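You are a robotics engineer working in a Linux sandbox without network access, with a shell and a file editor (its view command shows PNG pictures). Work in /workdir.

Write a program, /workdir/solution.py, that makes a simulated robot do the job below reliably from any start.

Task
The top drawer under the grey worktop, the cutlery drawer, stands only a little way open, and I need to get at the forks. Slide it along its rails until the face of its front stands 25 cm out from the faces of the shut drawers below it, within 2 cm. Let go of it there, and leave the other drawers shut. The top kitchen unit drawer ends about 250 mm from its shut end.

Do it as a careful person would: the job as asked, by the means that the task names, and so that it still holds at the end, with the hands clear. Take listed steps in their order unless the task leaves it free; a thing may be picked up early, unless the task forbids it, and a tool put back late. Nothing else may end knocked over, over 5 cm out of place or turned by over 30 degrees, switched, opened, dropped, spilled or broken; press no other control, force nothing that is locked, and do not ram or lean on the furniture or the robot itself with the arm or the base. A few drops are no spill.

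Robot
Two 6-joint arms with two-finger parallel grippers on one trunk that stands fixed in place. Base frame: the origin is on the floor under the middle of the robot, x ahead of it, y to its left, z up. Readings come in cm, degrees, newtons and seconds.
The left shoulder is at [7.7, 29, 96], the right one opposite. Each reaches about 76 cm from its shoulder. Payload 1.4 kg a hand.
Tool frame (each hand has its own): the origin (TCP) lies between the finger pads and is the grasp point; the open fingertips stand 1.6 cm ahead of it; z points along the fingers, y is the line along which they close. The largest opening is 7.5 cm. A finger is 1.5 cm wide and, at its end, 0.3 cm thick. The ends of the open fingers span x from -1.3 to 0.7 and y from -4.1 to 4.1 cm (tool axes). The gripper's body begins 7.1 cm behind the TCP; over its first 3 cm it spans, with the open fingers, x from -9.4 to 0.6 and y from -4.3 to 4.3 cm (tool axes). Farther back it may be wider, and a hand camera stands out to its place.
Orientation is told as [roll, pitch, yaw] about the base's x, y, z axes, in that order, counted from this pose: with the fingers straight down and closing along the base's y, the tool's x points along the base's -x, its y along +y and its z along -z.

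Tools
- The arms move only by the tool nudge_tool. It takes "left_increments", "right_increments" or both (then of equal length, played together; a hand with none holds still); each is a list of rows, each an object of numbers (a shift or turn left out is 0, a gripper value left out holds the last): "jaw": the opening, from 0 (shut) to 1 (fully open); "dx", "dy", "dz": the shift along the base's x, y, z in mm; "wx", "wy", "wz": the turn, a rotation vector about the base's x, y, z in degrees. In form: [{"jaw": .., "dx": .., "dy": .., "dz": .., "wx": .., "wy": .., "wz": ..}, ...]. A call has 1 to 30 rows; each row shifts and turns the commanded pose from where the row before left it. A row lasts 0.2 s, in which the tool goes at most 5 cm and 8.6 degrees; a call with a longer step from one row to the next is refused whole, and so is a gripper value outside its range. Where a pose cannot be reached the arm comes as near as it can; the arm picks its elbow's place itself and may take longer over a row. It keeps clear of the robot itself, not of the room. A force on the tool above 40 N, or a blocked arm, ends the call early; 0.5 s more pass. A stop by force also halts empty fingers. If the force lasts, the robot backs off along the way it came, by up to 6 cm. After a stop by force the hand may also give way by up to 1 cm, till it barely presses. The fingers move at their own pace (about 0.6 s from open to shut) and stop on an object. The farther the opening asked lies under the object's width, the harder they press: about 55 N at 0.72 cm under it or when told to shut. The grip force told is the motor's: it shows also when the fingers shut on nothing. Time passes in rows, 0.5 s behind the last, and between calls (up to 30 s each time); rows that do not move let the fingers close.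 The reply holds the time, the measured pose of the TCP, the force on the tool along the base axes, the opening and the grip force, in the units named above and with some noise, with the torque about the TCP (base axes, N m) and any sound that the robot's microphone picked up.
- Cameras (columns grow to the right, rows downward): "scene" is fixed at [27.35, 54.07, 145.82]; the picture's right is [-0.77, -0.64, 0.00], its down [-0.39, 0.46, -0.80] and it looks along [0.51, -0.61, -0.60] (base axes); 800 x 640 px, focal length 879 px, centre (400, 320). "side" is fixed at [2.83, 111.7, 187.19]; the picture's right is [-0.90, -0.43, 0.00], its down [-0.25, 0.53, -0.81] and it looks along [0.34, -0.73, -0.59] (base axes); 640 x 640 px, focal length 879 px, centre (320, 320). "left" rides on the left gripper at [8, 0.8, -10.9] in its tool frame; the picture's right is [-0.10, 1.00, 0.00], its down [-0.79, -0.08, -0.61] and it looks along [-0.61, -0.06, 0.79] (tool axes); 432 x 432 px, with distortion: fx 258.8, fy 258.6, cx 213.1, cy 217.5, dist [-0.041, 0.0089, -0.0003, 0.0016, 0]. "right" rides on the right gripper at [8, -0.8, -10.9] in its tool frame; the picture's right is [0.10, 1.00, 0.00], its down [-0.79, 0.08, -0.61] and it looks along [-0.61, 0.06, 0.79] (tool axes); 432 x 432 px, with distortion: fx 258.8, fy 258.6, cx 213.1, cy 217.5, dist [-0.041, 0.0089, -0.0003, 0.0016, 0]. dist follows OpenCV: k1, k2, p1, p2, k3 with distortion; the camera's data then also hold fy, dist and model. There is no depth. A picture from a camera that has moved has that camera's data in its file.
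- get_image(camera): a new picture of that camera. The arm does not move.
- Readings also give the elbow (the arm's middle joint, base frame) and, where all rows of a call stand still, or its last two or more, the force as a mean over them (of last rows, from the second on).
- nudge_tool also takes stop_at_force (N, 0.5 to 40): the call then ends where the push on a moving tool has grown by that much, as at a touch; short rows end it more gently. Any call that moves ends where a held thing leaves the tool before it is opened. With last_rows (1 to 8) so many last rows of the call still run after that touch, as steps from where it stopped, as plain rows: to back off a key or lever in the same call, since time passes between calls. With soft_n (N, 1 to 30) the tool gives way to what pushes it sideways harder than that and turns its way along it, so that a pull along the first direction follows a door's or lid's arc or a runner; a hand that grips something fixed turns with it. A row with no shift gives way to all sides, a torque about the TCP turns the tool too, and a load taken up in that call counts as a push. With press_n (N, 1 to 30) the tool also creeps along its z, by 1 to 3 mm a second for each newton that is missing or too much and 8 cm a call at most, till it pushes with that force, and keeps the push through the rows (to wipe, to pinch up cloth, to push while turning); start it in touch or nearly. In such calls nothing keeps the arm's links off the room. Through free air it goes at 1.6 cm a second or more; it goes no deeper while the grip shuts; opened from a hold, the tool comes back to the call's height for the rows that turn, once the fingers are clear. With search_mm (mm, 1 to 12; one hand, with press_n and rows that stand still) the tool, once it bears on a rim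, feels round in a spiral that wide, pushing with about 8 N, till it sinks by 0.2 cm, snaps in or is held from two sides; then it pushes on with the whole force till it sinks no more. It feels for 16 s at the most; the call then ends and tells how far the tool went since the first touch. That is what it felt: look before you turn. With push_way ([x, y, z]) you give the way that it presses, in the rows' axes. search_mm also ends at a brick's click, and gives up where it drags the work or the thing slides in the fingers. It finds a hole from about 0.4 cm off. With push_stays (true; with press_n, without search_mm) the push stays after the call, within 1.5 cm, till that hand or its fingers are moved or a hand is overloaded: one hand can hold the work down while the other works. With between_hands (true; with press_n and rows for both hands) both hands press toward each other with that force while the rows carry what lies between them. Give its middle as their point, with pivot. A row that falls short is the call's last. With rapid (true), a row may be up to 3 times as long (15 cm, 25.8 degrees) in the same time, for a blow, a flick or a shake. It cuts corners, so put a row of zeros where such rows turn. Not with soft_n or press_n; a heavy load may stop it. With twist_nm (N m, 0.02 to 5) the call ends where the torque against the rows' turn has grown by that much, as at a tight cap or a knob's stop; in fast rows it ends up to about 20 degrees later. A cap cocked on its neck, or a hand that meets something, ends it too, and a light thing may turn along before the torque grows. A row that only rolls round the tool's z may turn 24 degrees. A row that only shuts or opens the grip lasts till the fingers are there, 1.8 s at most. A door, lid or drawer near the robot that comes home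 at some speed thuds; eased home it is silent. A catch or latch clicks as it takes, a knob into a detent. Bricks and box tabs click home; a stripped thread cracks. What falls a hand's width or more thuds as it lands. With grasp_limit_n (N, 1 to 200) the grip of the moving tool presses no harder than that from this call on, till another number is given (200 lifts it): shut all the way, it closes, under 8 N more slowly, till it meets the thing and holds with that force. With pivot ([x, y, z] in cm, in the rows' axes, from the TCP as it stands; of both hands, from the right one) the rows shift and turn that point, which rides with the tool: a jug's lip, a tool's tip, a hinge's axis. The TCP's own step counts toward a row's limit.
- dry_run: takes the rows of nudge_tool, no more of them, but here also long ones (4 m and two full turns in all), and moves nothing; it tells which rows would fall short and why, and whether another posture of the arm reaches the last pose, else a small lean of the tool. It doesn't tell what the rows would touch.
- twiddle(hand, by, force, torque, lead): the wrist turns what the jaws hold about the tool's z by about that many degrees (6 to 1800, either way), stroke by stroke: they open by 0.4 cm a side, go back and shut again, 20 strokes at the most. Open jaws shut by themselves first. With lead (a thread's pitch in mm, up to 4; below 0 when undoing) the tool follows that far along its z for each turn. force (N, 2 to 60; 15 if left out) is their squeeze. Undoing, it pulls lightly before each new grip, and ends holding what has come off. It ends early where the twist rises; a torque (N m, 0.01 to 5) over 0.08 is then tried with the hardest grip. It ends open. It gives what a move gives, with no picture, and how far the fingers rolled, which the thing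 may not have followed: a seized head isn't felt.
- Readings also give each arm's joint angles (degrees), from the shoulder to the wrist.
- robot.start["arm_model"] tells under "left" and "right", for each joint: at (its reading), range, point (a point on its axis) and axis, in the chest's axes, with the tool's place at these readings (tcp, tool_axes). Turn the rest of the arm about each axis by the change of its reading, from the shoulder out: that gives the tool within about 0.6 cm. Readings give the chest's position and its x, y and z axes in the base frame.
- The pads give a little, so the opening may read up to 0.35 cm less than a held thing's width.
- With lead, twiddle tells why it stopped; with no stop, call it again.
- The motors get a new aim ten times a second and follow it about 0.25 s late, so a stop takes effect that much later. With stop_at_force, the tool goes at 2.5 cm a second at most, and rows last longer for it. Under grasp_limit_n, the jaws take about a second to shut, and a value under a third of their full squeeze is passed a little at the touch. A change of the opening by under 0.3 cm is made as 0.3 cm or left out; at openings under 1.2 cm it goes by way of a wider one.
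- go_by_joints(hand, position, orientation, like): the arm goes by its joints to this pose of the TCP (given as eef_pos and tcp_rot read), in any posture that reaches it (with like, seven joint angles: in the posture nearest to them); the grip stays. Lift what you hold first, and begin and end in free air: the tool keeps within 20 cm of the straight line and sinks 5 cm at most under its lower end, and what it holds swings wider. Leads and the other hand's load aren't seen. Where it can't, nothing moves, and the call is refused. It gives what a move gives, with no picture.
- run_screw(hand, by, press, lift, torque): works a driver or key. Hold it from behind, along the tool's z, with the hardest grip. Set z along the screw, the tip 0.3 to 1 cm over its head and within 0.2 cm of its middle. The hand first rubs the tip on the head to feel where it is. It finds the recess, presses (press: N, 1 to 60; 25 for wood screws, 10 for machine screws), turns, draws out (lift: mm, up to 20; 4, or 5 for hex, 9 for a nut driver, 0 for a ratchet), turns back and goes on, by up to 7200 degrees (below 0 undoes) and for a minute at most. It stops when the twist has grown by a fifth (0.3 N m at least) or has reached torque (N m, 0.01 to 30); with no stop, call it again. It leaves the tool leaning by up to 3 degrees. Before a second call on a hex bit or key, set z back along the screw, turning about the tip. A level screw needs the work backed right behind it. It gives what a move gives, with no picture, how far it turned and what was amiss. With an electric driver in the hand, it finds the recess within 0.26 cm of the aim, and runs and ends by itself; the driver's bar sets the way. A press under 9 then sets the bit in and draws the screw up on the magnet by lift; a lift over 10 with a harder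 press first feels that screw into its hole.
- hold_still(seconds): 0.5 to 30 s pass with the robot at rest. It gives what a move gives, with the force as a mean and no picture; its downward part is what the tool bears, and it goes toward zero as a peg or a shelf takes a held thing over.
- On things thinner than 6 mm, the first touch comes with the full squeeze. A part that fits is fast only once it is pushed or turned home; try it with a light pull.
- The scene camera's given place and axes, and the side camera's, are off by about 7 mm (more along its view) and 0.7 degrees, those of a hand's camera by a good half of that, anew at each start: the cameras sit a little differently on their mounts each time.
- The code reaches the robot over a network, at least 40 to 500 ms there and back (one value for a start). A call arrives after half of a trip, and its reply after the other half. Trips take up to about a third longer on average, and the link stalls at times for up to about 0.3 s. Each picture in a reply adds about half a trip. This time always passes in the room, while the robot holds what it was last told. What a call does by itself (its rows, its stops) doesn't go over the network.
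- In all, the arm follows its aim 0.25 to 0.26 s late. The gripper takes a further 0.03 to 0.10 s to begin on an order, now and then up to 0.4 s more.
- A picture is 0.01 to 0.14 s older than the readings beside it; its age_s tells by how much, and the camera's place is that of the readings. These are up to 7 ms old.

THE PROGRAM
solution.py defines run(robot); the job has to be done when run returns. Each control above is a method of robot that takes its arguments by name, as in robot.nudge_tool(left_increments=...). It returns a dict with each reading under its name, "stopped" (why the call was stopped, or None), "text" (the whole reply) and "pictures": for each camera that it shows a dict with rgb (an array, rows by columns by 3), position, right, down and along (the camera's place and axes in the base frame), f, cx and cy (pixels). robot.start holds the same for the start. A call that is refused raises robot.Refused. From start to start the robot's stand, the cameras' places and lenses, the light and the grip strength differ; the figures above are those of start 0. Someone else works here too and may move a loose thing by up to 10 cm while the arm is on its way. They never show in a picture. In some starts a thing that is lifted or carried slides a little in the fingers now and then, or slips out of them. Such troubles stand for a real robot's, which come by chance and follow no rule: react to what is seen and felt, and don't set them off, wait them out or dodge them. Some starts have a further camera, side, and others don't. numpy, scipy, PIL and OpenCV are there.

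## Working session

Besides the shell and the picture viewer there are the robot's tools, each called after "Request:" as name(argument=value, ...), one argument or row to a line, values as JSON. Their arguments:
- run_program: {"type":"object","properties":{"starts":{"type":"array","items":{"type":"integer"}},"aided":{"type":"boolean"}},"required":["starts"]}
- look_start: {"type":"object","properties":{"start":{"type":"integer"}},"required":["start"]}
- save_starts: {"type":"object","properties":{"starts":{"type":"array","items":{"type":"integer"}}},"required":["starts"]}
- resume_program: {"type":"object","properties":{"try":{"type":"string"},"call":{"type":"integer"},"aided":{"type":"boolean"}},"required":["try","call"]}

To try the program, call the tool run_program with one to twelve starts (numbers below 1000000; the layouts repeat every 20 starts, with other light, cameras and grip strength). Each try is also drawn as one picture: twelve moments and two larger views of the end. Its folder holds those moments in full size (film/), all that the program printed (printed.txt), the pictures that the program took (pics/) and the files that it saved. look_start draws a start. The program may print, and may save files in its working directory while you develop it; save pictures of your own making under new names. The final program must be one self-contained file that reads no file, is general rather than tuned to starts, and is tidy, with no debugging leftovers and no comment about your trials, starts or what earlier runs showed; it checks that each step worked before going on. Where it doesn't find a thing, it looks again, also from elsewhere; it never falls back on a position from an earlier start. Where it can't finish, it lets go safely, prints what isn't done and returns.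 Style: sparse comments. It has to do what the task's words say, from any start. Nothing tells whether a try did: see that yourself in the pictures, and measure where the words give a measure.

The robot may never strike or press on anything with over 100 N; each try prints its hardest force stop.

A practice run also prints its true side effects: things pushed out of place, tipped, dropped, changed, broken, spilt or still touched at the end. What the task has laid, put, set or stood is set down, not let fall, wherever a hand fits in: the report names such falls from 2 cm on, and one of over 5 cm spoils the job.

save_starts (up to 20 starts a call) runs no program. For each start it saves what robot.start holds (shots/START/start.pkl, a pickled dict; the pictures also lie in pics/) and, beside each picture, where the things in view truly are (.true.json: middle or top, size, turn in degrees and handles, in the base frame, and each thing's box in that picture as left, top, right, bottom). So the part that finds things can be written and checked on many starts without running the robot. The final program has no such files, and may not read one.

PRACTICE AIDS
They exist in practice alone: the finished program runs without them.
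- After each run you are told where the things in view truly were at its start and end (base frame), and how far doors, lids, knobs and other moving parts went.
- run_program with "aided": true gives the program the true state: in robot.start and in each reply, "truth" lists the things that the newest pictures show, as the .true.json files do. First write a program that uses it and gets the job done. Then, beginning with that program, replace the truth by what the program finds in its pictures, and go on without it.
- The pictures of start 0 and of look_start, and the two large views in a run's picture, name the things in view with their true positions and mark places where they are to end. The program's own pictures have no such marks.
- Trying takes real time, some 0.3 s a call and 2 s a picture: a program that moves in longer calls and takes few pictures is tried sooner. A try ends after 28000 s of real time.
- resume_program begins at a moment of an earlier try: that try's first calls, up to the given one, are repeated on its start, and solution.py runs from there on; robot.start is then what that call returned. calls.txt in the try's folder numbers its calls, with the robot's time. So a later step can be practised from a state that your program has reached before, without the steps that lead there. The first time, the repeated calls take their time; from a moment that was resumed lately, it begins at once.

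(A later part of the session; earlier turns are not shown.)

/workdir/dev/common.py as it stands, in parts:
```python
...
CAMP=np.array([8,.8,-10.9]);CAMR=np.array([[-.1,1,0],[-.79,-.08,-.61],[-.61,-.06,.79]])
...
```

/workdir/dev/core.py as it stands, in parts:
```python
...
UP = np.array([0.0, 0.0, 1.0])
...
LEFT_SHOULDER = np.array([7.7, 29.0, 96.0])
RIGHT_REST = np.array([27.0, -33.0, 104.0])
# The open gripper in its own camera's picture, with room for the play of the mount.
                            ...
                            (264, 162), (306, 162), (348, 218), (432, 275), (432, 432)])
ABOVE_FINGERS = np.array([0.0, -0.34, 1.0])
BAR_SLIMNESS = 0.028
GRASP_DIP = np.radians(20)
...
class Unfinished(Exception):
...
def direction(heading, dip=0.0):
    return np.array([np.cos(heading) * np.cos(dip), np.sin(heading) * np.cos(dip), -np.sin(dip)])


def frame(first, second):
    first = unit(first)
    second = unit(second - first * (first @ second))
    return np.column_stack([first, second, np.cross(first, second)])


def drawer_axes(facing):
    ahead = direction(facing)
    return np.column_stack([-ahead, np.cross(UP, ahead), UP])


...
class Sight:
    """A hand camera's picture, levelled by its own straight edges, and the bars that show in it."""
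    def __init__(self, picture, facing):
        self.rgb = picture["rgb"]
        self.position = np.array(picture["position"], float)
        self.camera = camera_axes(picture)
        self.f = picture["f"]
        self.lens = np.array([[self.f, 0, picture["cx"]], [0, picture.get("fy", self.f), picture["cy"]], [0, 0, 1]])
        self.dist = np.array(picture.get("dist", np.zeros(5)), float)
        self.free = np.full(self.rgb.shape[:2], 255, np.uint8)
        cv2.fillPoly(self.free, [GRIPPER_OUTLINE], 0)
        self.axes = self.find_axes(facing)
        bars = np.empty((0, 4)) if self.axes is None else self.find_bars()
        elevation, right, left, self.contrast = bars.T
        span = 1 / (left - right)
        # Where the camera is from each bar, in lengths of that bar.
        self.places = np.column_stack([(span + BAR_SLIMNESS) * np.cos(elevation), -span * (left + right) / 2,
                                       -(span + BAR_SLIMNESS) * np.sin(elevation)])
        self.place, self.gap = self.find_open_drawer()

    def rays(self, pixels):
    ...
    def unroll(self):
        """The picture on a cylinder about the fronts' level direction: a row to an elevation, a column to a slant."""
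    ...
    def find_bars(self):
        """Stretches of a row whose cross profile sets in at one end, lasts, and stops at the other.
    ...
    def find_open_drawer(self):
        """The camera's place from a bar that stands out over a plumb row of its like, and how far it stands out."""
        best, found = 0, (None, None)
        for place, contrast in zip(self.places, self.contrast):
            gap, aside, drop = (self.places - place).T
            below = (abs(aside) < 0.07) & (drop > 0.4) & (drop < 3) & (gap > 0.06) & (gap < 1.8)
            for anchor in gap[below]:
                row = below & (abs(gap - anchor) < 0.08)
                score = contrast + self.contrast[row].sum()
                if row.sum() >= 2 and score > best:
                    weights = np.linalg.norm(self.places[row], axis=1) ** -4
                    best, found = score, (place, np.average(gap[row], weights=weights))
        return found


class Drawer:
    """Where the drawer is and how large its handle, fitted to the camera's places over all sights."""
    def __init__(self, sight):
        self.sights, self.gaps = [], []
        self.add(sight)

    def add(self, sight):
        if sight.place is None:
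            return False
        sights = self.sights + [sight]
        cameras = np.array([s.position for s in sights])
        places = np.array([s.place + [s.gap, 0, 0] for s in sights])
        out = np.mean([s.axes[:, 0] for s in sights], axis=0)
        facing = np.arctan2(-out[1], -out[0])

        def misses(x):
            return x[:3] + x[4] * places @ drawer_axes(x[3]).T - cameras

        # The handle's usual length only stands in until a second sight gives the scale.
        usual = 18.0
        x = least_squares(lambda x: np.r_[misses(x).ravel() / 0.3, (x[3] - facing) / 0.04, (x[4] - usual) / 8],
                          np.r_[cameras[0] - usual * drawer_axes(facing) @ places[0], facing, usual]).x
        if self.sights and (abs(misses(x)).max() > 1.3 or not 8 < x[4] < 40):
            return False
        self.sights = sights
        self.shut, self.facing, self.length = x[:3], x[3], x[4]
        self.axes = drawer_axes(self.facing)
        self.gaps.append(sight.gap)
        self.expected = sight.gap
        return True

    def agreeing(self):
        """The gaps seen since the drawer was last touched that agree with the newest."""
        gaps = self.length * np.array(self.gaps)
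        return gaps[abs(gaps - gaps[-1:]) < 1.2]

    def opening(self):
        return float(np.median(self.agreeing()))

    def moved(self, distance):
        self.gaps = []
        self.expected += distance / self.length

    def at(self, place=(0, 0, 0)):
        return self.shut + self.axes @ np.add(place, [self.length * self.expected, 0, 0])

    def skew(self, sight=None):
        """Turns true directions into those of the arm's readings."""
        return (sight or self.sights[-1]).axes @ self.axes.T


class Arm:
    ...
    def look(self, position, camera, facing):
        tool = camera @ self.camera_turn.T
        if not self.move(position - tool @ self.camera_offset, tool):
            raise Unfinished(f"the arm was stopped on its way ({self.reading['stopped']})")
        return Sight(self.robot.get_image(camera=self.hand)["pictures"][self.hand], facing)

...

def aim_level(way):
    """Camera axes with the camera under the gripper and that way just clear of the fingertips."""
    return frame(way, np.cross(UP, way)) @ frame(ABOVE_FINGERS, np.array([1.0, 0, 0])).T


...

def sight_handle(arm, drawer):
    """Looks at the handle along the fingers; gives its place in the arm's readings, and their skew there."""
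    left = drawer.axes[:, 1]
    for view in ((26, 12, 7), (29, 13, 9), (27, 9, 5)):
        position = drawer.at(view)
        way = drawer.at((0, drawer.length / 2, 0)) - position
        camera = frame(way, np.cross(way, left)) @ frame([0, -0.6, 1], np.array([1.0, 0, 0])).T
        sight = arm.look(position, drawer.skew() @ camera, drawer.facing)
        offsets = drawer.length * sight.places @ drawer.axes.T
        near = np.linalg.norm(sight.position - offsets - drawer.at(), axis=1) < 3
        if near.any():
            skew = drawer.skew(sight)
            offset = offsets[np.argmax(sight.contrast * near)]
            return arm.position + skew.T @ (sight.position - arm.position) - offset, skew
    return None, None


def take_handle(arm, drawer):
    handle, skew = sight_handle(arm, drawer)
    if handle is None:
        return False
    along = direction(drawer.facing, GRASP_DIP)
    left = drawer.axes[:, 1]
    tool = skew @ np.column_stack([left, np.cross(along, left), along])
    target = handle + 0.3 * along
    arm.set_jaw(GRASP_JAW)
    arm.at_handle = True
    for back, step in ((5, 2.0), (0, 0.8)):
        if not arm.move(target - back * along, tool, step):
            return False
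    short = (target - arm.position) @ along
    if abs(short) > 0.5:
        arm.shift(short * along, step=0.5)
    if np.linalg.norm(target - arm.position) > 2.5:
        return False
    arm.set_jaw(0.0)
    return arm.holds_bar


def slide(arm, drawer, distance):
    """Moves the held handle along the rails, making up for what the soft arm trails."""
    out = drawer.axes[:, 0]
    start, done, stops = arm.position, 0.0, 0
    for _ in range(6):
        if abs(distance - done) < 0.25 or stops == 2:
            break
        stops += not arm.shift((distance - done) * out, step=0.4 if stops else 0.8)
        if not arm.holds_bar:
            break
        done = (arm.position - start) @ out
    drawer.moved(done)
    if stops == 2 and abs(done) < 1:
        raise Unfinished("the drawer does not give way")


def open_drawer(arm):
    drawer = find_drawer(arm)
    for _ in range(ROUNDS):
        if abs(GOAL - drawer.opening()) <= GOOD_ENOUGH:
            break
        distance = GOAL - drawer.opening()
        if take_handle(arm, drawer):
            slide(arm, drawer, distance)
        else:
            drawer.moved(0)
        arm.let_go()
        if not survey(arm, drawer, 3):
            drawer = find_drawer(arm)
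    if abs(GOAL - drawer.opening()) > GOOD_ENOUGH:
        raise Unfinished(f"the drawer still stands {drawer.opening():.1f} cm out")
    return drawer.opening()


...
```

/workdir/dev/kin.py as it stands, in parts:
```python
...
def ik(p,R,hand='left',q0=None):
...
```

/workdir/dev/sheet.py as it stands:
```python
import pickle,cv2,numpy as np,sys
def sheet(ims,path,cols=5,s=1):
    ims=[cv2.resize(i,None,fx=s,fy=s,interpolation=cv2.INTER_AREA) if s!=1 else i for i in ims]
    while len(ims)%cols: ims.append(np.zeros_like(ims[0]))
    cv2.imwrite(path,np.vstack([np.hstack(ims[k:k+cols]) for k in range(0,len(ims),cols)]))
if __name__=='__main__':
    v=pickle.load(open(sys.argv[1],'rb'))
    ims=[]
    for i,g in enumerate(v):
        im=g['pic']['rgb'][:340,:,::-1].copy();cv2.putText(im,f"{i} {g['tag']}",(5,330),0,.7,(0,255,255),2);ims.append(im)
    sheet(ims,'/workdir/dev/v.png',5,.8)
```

```bash
cd /workdir; for s in 20 21 22; do echo == $s; cat runs/005_start$s/log.txt | cut -c1-130; done
```

```text
== 20
look miss=[-0.2 -0.2  0.1] turn=0.6 bars=5 gap=12.11 q=[13.6, -6.9, 0.0, 113.0, 27.5, 78.3, -5.3]
  add True L=18.00 yaw=-44.0 H=[70.   1.9 81.6]
look miss=[-0.1  0.1  0.3] turn=0.7 bars=4 gap=11.96 q=[-7.9, 20.1, 0.0, 85.1, 44.9, 49.4, -46.6]
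  add True L=20.17 yaw=-44.4 H=[74.7 -1.3 79.1]
look miss=[ 0.2  0.2 -0.1] turn=0.8 bars=4 gap=12.26 q=[13.9, -6.7, 0.0, 119.8, 20.3, 78.5, -8.7]
  add True L=20.46 yaw=-44.3 H=[75.  -1.6 78.8]
look miss=[-0.5 -0.1  0.2] turn=0.2 bars=3 gap=12.01 q=[20.9, 26.4, 0.0, 95.8, 8.0, 84.8, -1.6]
  add True L=20.27 yaw=-45.3 H=[74.2 -2.2 79. ]
look miss=[ 0.  -0.3  0. ] turn=1.2 bars=2 gap=None q=[2.7, 59.7, 0.0, 35.2, 52.2, 50.5, -43.1]
  add False L=20.27 yaw=-45.3 H=[74.2 -2.2 79. ]
look miss=[ 0.  -0.2 -1.4] turn=2.0 bars=2 gap=None q=[1.4, 58.0, 0.0, 41.3, 47.1, 44.4, -42.3]
  add False L=20.27 yaw=-45.3 H=[74.2 -2.2 79. ]
look miss=[-0.2  0.2  1.1] turn=3.0 bars=3 gap=12.0 q=[3.0, 66.5, 0.0, 19.9, 64.2, 52.5, -45.2]
  add True L=20.27 yaw=-45.4 H=[74.1 -2.3 79.2]
look miss=[-0.1  0.2  0.1] turn=1.2 bars=4 gap=12.12 q=[13.4, 59.7, 0.0, 96.0, -48.6, 64.2, -96.4]
  play 7 p=[70.47  0.23 82.55] F=[-5.3, 2.4, 1.8] w=6.0 stop=None
  play 8 p=[73.86 -2.56 80.12] F=[-9.6, 4.2, 3.0] w=6.0 stop=None
  play 2 p=[74.   -2.67 80.4 ] F=[-6.9, 3.0, 3.3] w=1.07 stop=None
  play 18 p=[65.37  6.37 80.09] F=[6.9, -2.9, -0.7] w=1.07 stop=None
  play 2 p=[65.22  6.67 80.08] F=[7.7, -2.8, 0.3] w=1.07 stop=None
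  play 2 p=[65.22  6.63 80.11] F=[0.6, 0.5, -0.6] w=6.06 stop=None
  play 7 p=[58.86 11.96 80.66] F=[3.7, -0.7, -3.1] w=6.06 stop=None
look miss=[-0.2 -0.2  1.1] turn=1.7 bars=3 gap=None q=[-6.8, 23.3, 0.0, 91.6, 36.1, 50.5, -49.7]
  add False L=20.27 yaw=-45.4 H=[65.1  6.8 79.2]
look miss=[ 0.1 -0.1  0.2] turn=0.3 bars=3 gap=None q=[-8.9, 23.3, 0.0, 93.0, 33.3, 43.5, -49.1]
  add False L=20.27 yaw=-45.4 H=[65.1  6.8 79.2]
look miss=[-0.4 -0.1 -0.2] turn=0.9 bars=3 gap=24.8 q=[-5.8, 26.5, 0.0, 90.2, 38.6, 54.2, -50.4]
  add True L=20.24 yaw=-45.4 H=[65.   7.  79.2]
look miss=[ 0.2 -0.3 -0.1] turn=0.8 bars=4 gap=25.2 q=[14.9, -3.3, 0.0, 129.4, 6.3, 82.8, -5.1]
  add True L=20.19 yaw=-45.2 H=[64.7  7.3 79.3]
look miss=[-0.4  0.2 -0. ] turn=0.4 bars=5 gap=24.83 q=[10.7, 1.3, 0.0, 126.5, 3.9, 77.1, -8.4]
  add True L=20.21 yaw=-45.2 H=[65.   7.1 79.3]
== 21
look miss=[-0.  -0.2  0.1] turn=0.7 bars=6 gap=None q=[13.5, -6.7, 0.0, 112.8, 27.7, 78.1, -5.7]
look miss=[-0.3 -0.  -0. ] turn=0.3 bars=2 gap=None q=[-15.2, -9.0, 0.0, 115.1, 26.8, 78.6, -4.7]
look miss=[0.  0.3 0. ] turn=0.3 bars=3 gap=None q=[35.9, -7.2, 0.0, 113.2, 27.6, 75.9, -7.1]
look miss=[-0.4 -0.5 -0.3] turn=1.0 bars=2 gap=None q=[-43.8, -11.4, 0.0, 117.5, 27.2, 79.1, -4.4]
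look miss=[-0.2  0.5  0.1] turn=1.3 bars=6 gap=12.48 q=[13.5, -1.6, 0.0, 108.1, 35.7, 80.7, -7.1]
  add True L=18.00 yaw=-44.2 H=[63.8  1.6 81.4]
look miss=[ 0.2 -0.3  0.3] turn=0.3 bars=4 gap=11.76 q=[-4.0, 18.0, 0.0, 92.3, 43.7, 48.5, -41.7]
  add True L=19.60 yaw=-42.5 H=[67.9  0.2 79.4]
look miss=[ 0.3  0.1 -0.1] turn=0.6 bars=5 gap=11.97 q=[19.0, -10.3, 0.0, 127.3, 16.9, 78.8, 2.6]
  add True L=19.64 yaw=-43.6 H=[67.2 -0.3 79.3]
look miss=[-0.5  0.3 -0.1] turn=0.7 bars=3 gap=12.03 q=[21.7, 13.4, 0.0, 112.9, 9.3, 81.3, 2.6]
  add True L=19.67 yaw=-43.6 H=[67.2 -0.3 79.3]
look miss=[ 0.2 -0.4  0.4] turn=0.8 bars=3 gap=12.05 q=[0.8, 40.4, 0.0, 67.8, 46.8, 46.6, -44.6]
  add True L=19.65 yaw=-44.1 H=[67.  -0.6 79.3]
look miss=[0.4 0.  0.2] turn=0.3 bars=3 gap=None q=[13.4, 46.2, 0.0, 119.3, -56.5, 61.4, -89.0]
  play 8 p=[64.31  2.17 79.24] F=[-6.4, 3.1, 4.2] w=6.0 stop=None
  play 8 p=[68.05 -1.12 77.47] F=[-7.4, 4.8, 3.7] w=6.0 stop=None
  play 2 p=[68.17 -1.18 77.74] F=[-1.4, 1.2, 1.5] w=1.08 stop=None
  play 18 p=[59.11  7.8  77.61] F=[5.1, -2.3, 0.5] w=1.08 stop=None
  play 2 p=[58.76  8.11 77.6 ] F=[4.3, -2.0, 0.3] w=1.08 stop=None
  play 2 p=[58.13  8.29 76.82] F=[1.3, -0.5, -1.7] w=5.98 stop=None
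  play 7 p=[52.91 13.77 78.96] F=[2.8, -0.9, -2.3] w=5.98 stop=None
look miss=[-0.  -0.1  0.6] turn=1.1 bars=3 gap=25.45 q=[-5.0, 20.7, 0.0, 101.4, 34.5, 46.2, -46.4]
  add True L=19.55 yaw=-44.3 H=[57.4  8.5 79.4]
look miss=[ 0.3  0.1 -0.1] turn=0.6 bars=5 gap=None q=[18.1, -5.4, 0.0, 137.5, 1.1, 83.3, 6.4]
  add False L=19.55 yaw=-44.3 H=[57.4  8.5 79.4]
look miss=[-0.1 -0.   0. ] turn=0.4 bars=2 gap=None q=[18.5, -10.3, 0.0, 141.7, -3.7, 84.3, 7.2]
  add False L=19.55 yaw=-44.3 H=[57.4  8.5 79.4]
look miss=[-0.3  0.1 -0.2] turn=0.9 bars=5 gap=None q=[19.1, -2.9, 0.0, 135.3, 6.3, 84.9, 6.4]
  add False L=19.55 yaw=-44.3 H=[57.4  8.5 79.4]
look miss=[-0.2 -0.   0. ] turn=1.1 bars=5 gap=None q=[14.2, -2.1, 0.0, 133.8, 4.1, 77.2, -0.3]
  add False L=19.55 yaw=-44.3 H=[57.4  8.5 79.4]
look miss=[ 0.4 -0.1  0.1] turn=0.5 bars=3 gap=None q=[13.3, -5.7, 0.0, 137.6, -3.6, 76.0, 0.6]
  add False L=19.55 yaw=-44.3 H=[57.4  8.5 79.4]
look miss=[-0.2  0.  -0. ] turn=0.8 bars=5 gap=None q=[14.4, 0.9, 0.0, 131.1, 8.4, 77.5, -0.5]
  add False L=19.55 yaw=-44.3 H=[57.4  8.5 79.4]
look miss=[-0.  -0.1  0.3] turn=0.7 bars=2 gap=None q=[-8.6, 28.6, 0.0, 89.4, 47.3, 41.4, -58.7]
  add False L=19.55 yaw=-44.3 H=[57.4  8.5 79.4]
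look miss=[ 0.3 -0.1 -0.2] turn=0.1 bars=1 gap=None q=[-10.7, 28.5, 0.0, 90.0, 45.4, 34.8, -58.4]
  add False L=19.55 yaw=-44.3 H=[57.4  8.5 79.4]
look miss=[-0.2  0.   0.1] turn=1.0 bars=3 gap=25.15 q=[-7.6, 30.1, 0.0, 88.1, 49.5, 45.5, -59.4]
  add True L=19.48 yaw=-44.2 H=[57.5  8.4 79.5]
look miss=[ 0.3  0.  -0.3] turn=0.8 bars=4 gap=25.3 q=[0.4, 13.2, 0.0, 115.0, 17.8, 54.5, -27.2]
  add True L=19.49 yaw=-44.2 H=[57.4  8.5 79.5]
== 22
look miss=[-0.  -0.1 -0.1] turn=0.6 bars=4 gap=12.06 q=[13.4, -6.8, 0.0, 113.1, 27.3, 77.9, -5.8]
  add True L=18.00 yaw=-43.1 H=[66.3 -1.  81.4]
look miss=[ 0.1 -0.   0.2] turn=0.7 bars=5 gap=12.13 q=[-3.8, 12.1, 0.0, 96.7, 39.9, 50.1, -39.6]
  add True L=20.26 yaw=-43.1 H=[70.8 -4.2 78.7]
look miss=[ 0. -0.  0.] turn=0.5 bars=4 gap=11.59 q=[23.3, -12.2, 0.0, 125.3, 20.4, 84.3, 1.4]
  add True L=20.26 yaw=-44.0 H=[70.6 -5.1 78.7]
look miss=[-0.4  0.5  0. ] turn=0.4 bars=3 gap=12.15 q=[26.2, 21.8, 0.0, 103.1, 6.9, 87.5, 4.8]
  add True L=20.30 yaw=-44.6 H=[69.9 -5.2 78.7]
look miss=[ 0.2 -0.5  0.6] turn=0.9 bars=2 gap=None q=[6.2, 45.6, 0.0, 60.6, 40.0, 50.2, -37.1]
  add False L=20.30 yaw=-44.6 H=[69.9 -5.2 78.7]
look miss=[-0.  -0.  -1.5] turn=1.8 bars=2 gap=None q=[4.5, 44.3, 0.0, 67.5, 33.1, 45.3, -36.5]
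  add False L=20.30 yaw=-44.6 H=[69.9 -5.2 78.7]
look miss=[ 0.2 -0.   1.6] turn=2.7 bars=3 gap=11.9 q=[6.8, 47.2, 0.0, 55.7, 46.4, 54.3, -40.0]
  add True L=20.15 yaw=-44.4 H=[69.8 -5.  78.9]
look miss=[-0.4 -0.2 -0.5] turn=1.6 bars=4 gap=11.94 q=[19.3, 54.1, 0.0, 107.6, -53.0, 70.1, -90.3]
  play 7 p=[67.23 -1.42 80.96] F=[-6.0, 2.8, 2.1] w=5.99 stop=None
  play 8 p=[70.95 -4.63 78.86] F=[-6.2, 4.2, 1.1] w=5.99 stop=None
  play 2 p=[71.13 -4.79 79.45] F=[-5.3, 3.6, 1.5] w=1.13 stop=None
  play 18 p=[62.42  4.1  79.22] F=[6.6, -1.4, -0.2] w=1.13 stop=None
  play 2 p=[62.26  4.3  79.23] F=[7.8, -3.3, 0.4] w=1.13 stop=None
  play 2 p=[61.59  4.59 77.99] F=[1.4, -0.5, -1.2] w=6.01 stop=None
  play 7 p=[55.85  9.8  80.07] F=[2.1, -1.5, -2.9] w=6.01 stop=None
look miss=[-0.1 -0.2  0.9] turn=1.8 bars=4 gap=24.73 q=[-2.4, 15.7, 0.0, 103.7, 31.2, 52.0, -42.4]
  add True L=20.19 yaw=-44.4 H=[60.7  4.  78.9]
look miss=[ 0.2 -0.3 -0. ] turn=0.2 bars=6 gap=25.69 q=[23.2, -8.1, 0.0, 135.1, 5.7, 88.0, 4.7]
  add True L=20.05 yaw=-43.8 H=[60.1  5.  79.1]
look miss=[-0.5  0.   0. ] turn=0.5 bars=4 gap=25.47 q=[17.9, -6.6, 0.0, 134.6, 4.4, 81.2, -0.6]
  add True L=19.99 yaw=-43.6 H=[60.4  4.9 79.1]
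```

```bash
cd /workdir; cat > dev/show.py <<'EOF'
import pickle,sys,cv2,numpy as np,core
from sheet import sheet
np.set_printoptions(precision=2,suppress=True,linewidth=170)
def draw(p,facing=-.78,label=''):
    S=core.Sight(p,facing)
    image,seen,el,sl=S.unroll()
    im=image[...,::-1].astype(np.uint8).copy();im[~seen]//=2;im[~seen,2]+=40
    for b in S.find_bars():
        y=int(round((b[0]+1.3)*S.f));x1,x2=[int(round((t+1.3)*S.f)) for t in b[1:3]]
        for x in (x1,x2): cv2.line(im,(x,y-5),(x,y+5),(0,255,0),1)
        cv2.putText(im,'%.2f'%b[3],(x2+3,y+3),0,.35,(0,255,255),1)
    im=im[80:310,130:540].copy();cv2.putText(im,label,(3,14),0,.5,(255,255,255),1)
    return S,im
if __name__=='__main__':
    ims=[]
    for a in sys.argv[1:]:
        r,ks=a.split(':');P=pickle.load(open(f'/workdir/runs/{r}/pics.pkl','rb'))
        for k in ks.split(','):
            S,im=draw(P[int(k)],label=f'{r} {k}');ims.append(im)
            print(r,k,[p.round(2).tolist() for p in S.places])
    sheet(ims,'/workdir/dev/v.png',4,1)
EOF
cd dev; python3 show.py 005_start20:4,5,8,9 005_start21:0,11,13,14,17 005_start22:4,9,10
```

```text
005_start20 4 [[1.71, 0.58, 0.71], [2.33, 0.59, 1.41]]
005_start20 5 [[2.31, 0.58, 1.34], [1.71, 0.58, 0.64]]
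005_start20 8 [[3.04, 0.4, 2.23], [1.81, 0.39, 0.81], [0.75, 0.14, 0.24]]
005_start20 9 [[1.81, 0.39, 0.77], [3.06, 0.4, 2.2], [1.14, 0.14, 0.21]]
005_start21 0 [[2.22, -0.36, 1.21], [2.83, -0.36, 1.91], [6.88, -2.63, 1.23], [3.82, -1.09, 1.25], [0.89, -0.13, 0.38], [4.01, 0.44, 1.33]]
005_start21 11 [[6.97, -3.11, -0.12], [1.59, -0.6, 0.66], [2.83, -0.59, 2.08], [6.87, -3.06, 0.16], [4.04, -5.82, 4.67]]
005_start21 13 [[6.96, -3.17, -0.15], [2.87, -0.63, 2.08], [2.87, -0.63, 2.59], [6.79, -3.07, 0.12], [4.07, -5.88, 4.64]]
005_start21 14 [[2.87, -0.48, 2.11], [1.6, -0.47, 0.66], [7.03, -2.88, 0.17], [4.01, -5.63, 4.63], [6.42, -7.79, 2.92]]
005_start21 17 [[2.86, 0.63, 2.12], [1.59, 0.62, 0.68]]
005_start22 4 [[1.69, 0.57, 0.75], [2.31, 0.57, 1.46]]
005_start22 9 [[1.79, -0.6, 0.74], [3.1, -0.62, 2.22], [3.03, -0.61, 2.67], [6.5, 1.65, 0.84], [5.77, -6.82, 2.59], [2.09, -2.15, 2.32]]
005_start22 10 [[3.1, -0.47, 2.21], [1.81, -0.47, 0.74], [3.07, -0.47, 2.7], [4.32, -5.67, 4.78]]
```

View /workdir/dev/v.png

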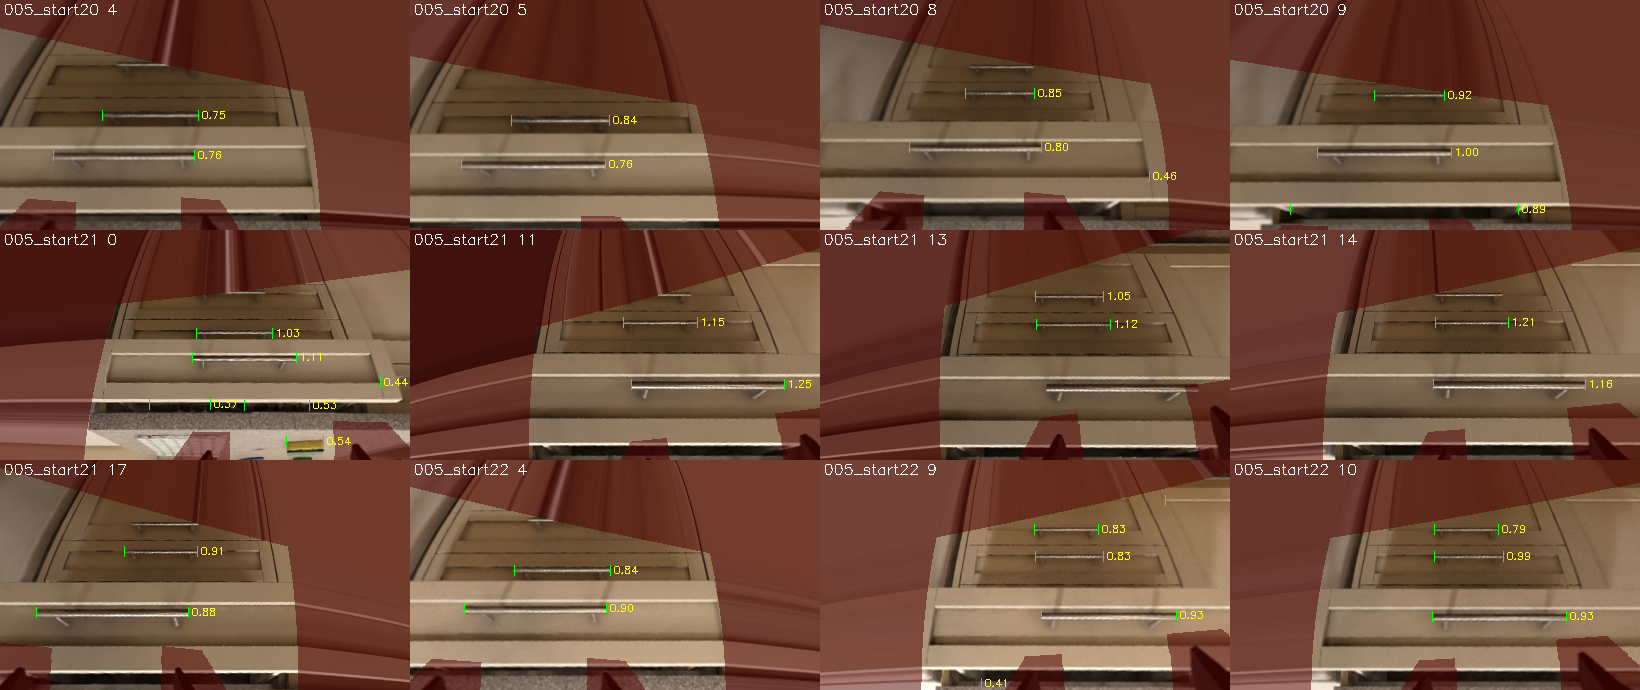

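```bash
cd /workdir; python3 - <<'EOF'
s=open('dev/core.py').read()
def rep(a,b,cnt=1):
    global s
    assert s.count(a)>=1,a
    s=s.replace(a,b)
rep("ABOVE_FINGERS = np.array([0.0, -0.34, 1.0])\n","ABOVE_FINGERS = np.array([0.0, -0.31, 1.0])\n")
rep("RIGHT_REST =","REACH = 80.0\nRIGHT_REST =")
rep("""        self.place, self.gap = self.find_open_drawer()
""","""        self.place, self.gap, self.shut_count = self.find_open_drawer()
""")
rep('''"""The camera's place from a bar that stands out over a plumb row of its like, and how far it stands out."""
        best, found = 0, (None, None)''','''"""A bar that stands out over a plumb row of its like: the camera's place from it, the gap, the row's count."""
        best, found = 0, (None, None, 0)''')
rep("""                if row.sum() >= 2 and score > best:""","""                if score > best:""")
rep("""(place, np.average(gap[row], weights=weights))""","""(place, np.average(gap[row], weights=weights), row.sum())""")
rep("""        self.sights, self.gaps = [], []
""","""        self.sights, self.gaps, self.reckoned = [], [], None
""")
rep("""        if sight.place is None:
            return False
        sights""","""        if not sight.shut_count:
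            return False
        sights""")
rep("""        return float(np.median(self.agreeing()))

    def moved(self, distance):
        self.gaps = []
""","""        \"\"\"The opening as seen, averaged with the arm's reckoning where the two agree.\"\"\"
        seen = self.agreeing().mean()
        if self.reckoned is not None and abs(seen - self.reckoned) < 1.2:
            return (seen + self.reckoned) / 2
        return seen

    def moved(self, distance, held):
        self.reckoned = self.opening() + distance if held else None
        self.gaps = []
""")
a=s.index("def aim_level(way):");b=s.index("def sight_handle")
s=s[:a]+'''def aim(heading, dip):
    """Camera axes with the camera under the gripper and that direction just clear of the fingertips."""
    way = direction(heading, dip)
    return frame(way, np.cross(UP, way)) @ frame(ABOVE_FINGERS, np.array([1.0, 0, 0])).T


def look_from(arm, drawer, position):
    out, _, up = (position - drawer.at()) @ drawer.axes
    for extra_dip in np.radians([0, -6, 6]):
        camera = drawer.skew() @ aim(drawer.facing, np.arctan2(up, out) + extra_dip)
        if drawer.add(arm.look(position, camera, drawer.facing)):
            return True
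    return False


def survey(arm, drawer, wanted):
    """Looks from places spread before the drawer until enough sights agree on its opening."""
    for out, left in ((48, 12), (34, 12), (34, -11), (48, -11), (41, 0), (38, 6), (44, -5)):
        room = (LEFT_SHOULDER - drawer.at()) @ drawer.axes[:, 0] - 19
        out = max(min(out, room), 31)
        look_from(arm, drawer, drawer.at((out, left, 0.42 * out)))
        if len(drawer.agreeing()) >= wanted:
            break
    return len(drawer.agreeing()) >= 2


def find_drawer(arm):
    """Searches from above the worktop's height, and goes nearer only once a step aside has given the range."""
    for heading in np.radians([-30, 0, -55, 30]):
        for dip in np.radians([28, 20, 36]):
            position = LEFT_SHOULDER + drawer_axes(heading) @ [-22, 8, 7]
            sight = arm.look(position, aim(heading, dip), heading)
            if sight.shut_count < 2:
                continue
            drawer = Drawer(sight)
            if not look_from(arm, drawer, position - np.copysign(18, sight.place[1]) * drawer.axes[:, 1]):
                continue
            if np.linalg.norm(drawer.at() - LEFT_SHOULDER) < REACH + 10 and survey(arm, drawer, 6):
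                return drawer
    raise Unfinished("no open drawer was found within reach")


'''+s[b:]
rep("REACH = 80.0","REACH = 76.0")
rep("    target = handle + 0.3 * along\n","")
rep("target - back * along","handle - back * along")
rep("(target - arm.position)","(handle - arm.position)")
rep("    drawer.moved(done)\n","    drawer.moved(done, arm.holds_bar)\n")
rep("drawer.moved(0)","drawer.moved(0, False)")
open('dev/core.py','w').write(s)
EOF
cat > dev/t5.py <<'EOF'
from kin import *
import core
from common import CAMP,CAMR
CR=Rot.from_matrix(CAMR).as_matrix()
B=core.drawer_axes(-np.pi/4)
for h in ([73.6,-1.3,79.6],[66.5,-1.3,79.6],[70.1,-4.9,79.6]):
  for ex in (0,13):
    H=np.array(h)+ex*B[:,0]
    for out,left in ((48, 12), (34, 12), (34, -11), (48, -11)):
        room=(core.LEFT_SHOULDER-H)@B[:,0]-19;out=max(min(out,room),31)
        C=H+B@[out,left,.42*out];R=core.aim(-np.pi/4,np.arctan(.42))@CR;p=C-R@CAMP
        q,e=ik(p,R,q0=[20,20,0,100,10,80,0])
        print(h[0],ex,round(out),left,C.round(),((p-H)@B).round(),q[[0,1,3,4,5,6]].round(),round(e,1))
EOF
cd dev; python3 t5.py; cd ..; cat dev/core.py dev/tail.py > solution.py
```

```text
73.6 0 48 12 [ 48.  41. 100.] [35. 12. 19.] [-10.  35.  65.  49.  53. -39.] 0.0
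73.6 0 34 12 [58. 31. 94.] [21. 12. 13.] [  2.  71.  14.  57.  60. -27.] 0.0
73.6 0 34 -11 [42. 15. 94.] [ 21. -11.  13.] [24. 26. 95. 14. 75. -9.] 0.0
73.6 0 48 -11 [ 32.  25. 100.] [ 35. -11.  19.] [ 15.  -3. 117.  24.  69. -16.] 0.0
73.6 13 36 12 [47. 42. 95.] [23. 12. 14.] [-11.  35.  77.  38.  53. -40.] 0.0
73.6 13 34 12 [49. 40. 94.] [21. 12. 13.] [ -9.  37.  75.  36.  54. -38.] 0.0
73.6 13 34 -11 [33. 24. 94.] [ 21. -11.  13.] [ 16.   2. 125.  10.  69. -15.] 0.0
73.6 13 36 -11 [31. 26. 95.] [ 23. -11.  14.] [ 14.  -2. 127.  12.  68. -17.] 0.0
66.5 0 44 12 [44. 38. 98.] [31. 12. 17.] [ -8.  24.  87.  37.  55. -36.] 0.0
66.5 0 34 12 [51. 31. 94.] [21. 12. 13.] [  2.  40.  72.  30.  60. -27.] 0.0
66.5 0 34 -11 [35. 15. 94.] [ 21. -11.  13.] [ 29.  13. 113.   8.  78.  -5.] 0.0
66.5 0 44 -11 [28. 22. 98.] [ 31. -11.  17.] [ 23. -10. 127.  19.  74. -10.] 0.0
66.5 13 31 12 [44. 38. 93.] [18. 12. 11.] [ -8.  26.  96.  25.  55. -36.] 0.0
66.5 13 31 12 [44. 38. 93.] [18. 12. 11.] [ -8.  26.  96.  25.  55. -36.] 0.0
66.5 13 31 -11 [28. 22. 93.] [ 18. -11.  11.] [ 23.  -5. 136.   5.  74. -10.] 0.0
66.5 13 31 -11 [28. 22. 93.] [ 18. -11.  11.] [ 23.  -5. 136.   5.  74. -10.] 0.0
70.1 0 48 12 [ 45.  38. 100.] [35. 12. 19.] [ -6.  25.  82.  40.  55. -35.] 0.0
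70.1 0 34 12 [55. 28. 94.] [21. 12. 13.] [  6.  50.  55.  36.  62. -24.] 0.0
70.1 0 34 -11 [38. 11. 94.] [ 21. -11.  13.] [ 31.  23. 100.  11.  80.  -4.] 0.0
70.1 0 48 -11 [ 28.  21. 100.] [ 35. -11.  19.] [ 24.  -8. 122.  22.  75.  -9.] 0.0
70.1 13 36 12 [44. 38. 95.] [23. 12. 14.] [ -8.  25.  93.  30.  55. -36.] 0.0
70.1 13 34 12 [45. 37. 94.] [21. 12. 13.] [ -5.  28.  90.  28.  56. -34.] 0.0
70.1 13 34 -11 [29. 21. 94.] [ 21. -11.  13.] [ 25.  -2. 130.   7.  75.  -8.] 0.0
70.1 13 36 -11 [28. 22. 95.] [ 23. -11.  14.] [ 23.  -8. 133.  10.  74. -10.] 0.0
```

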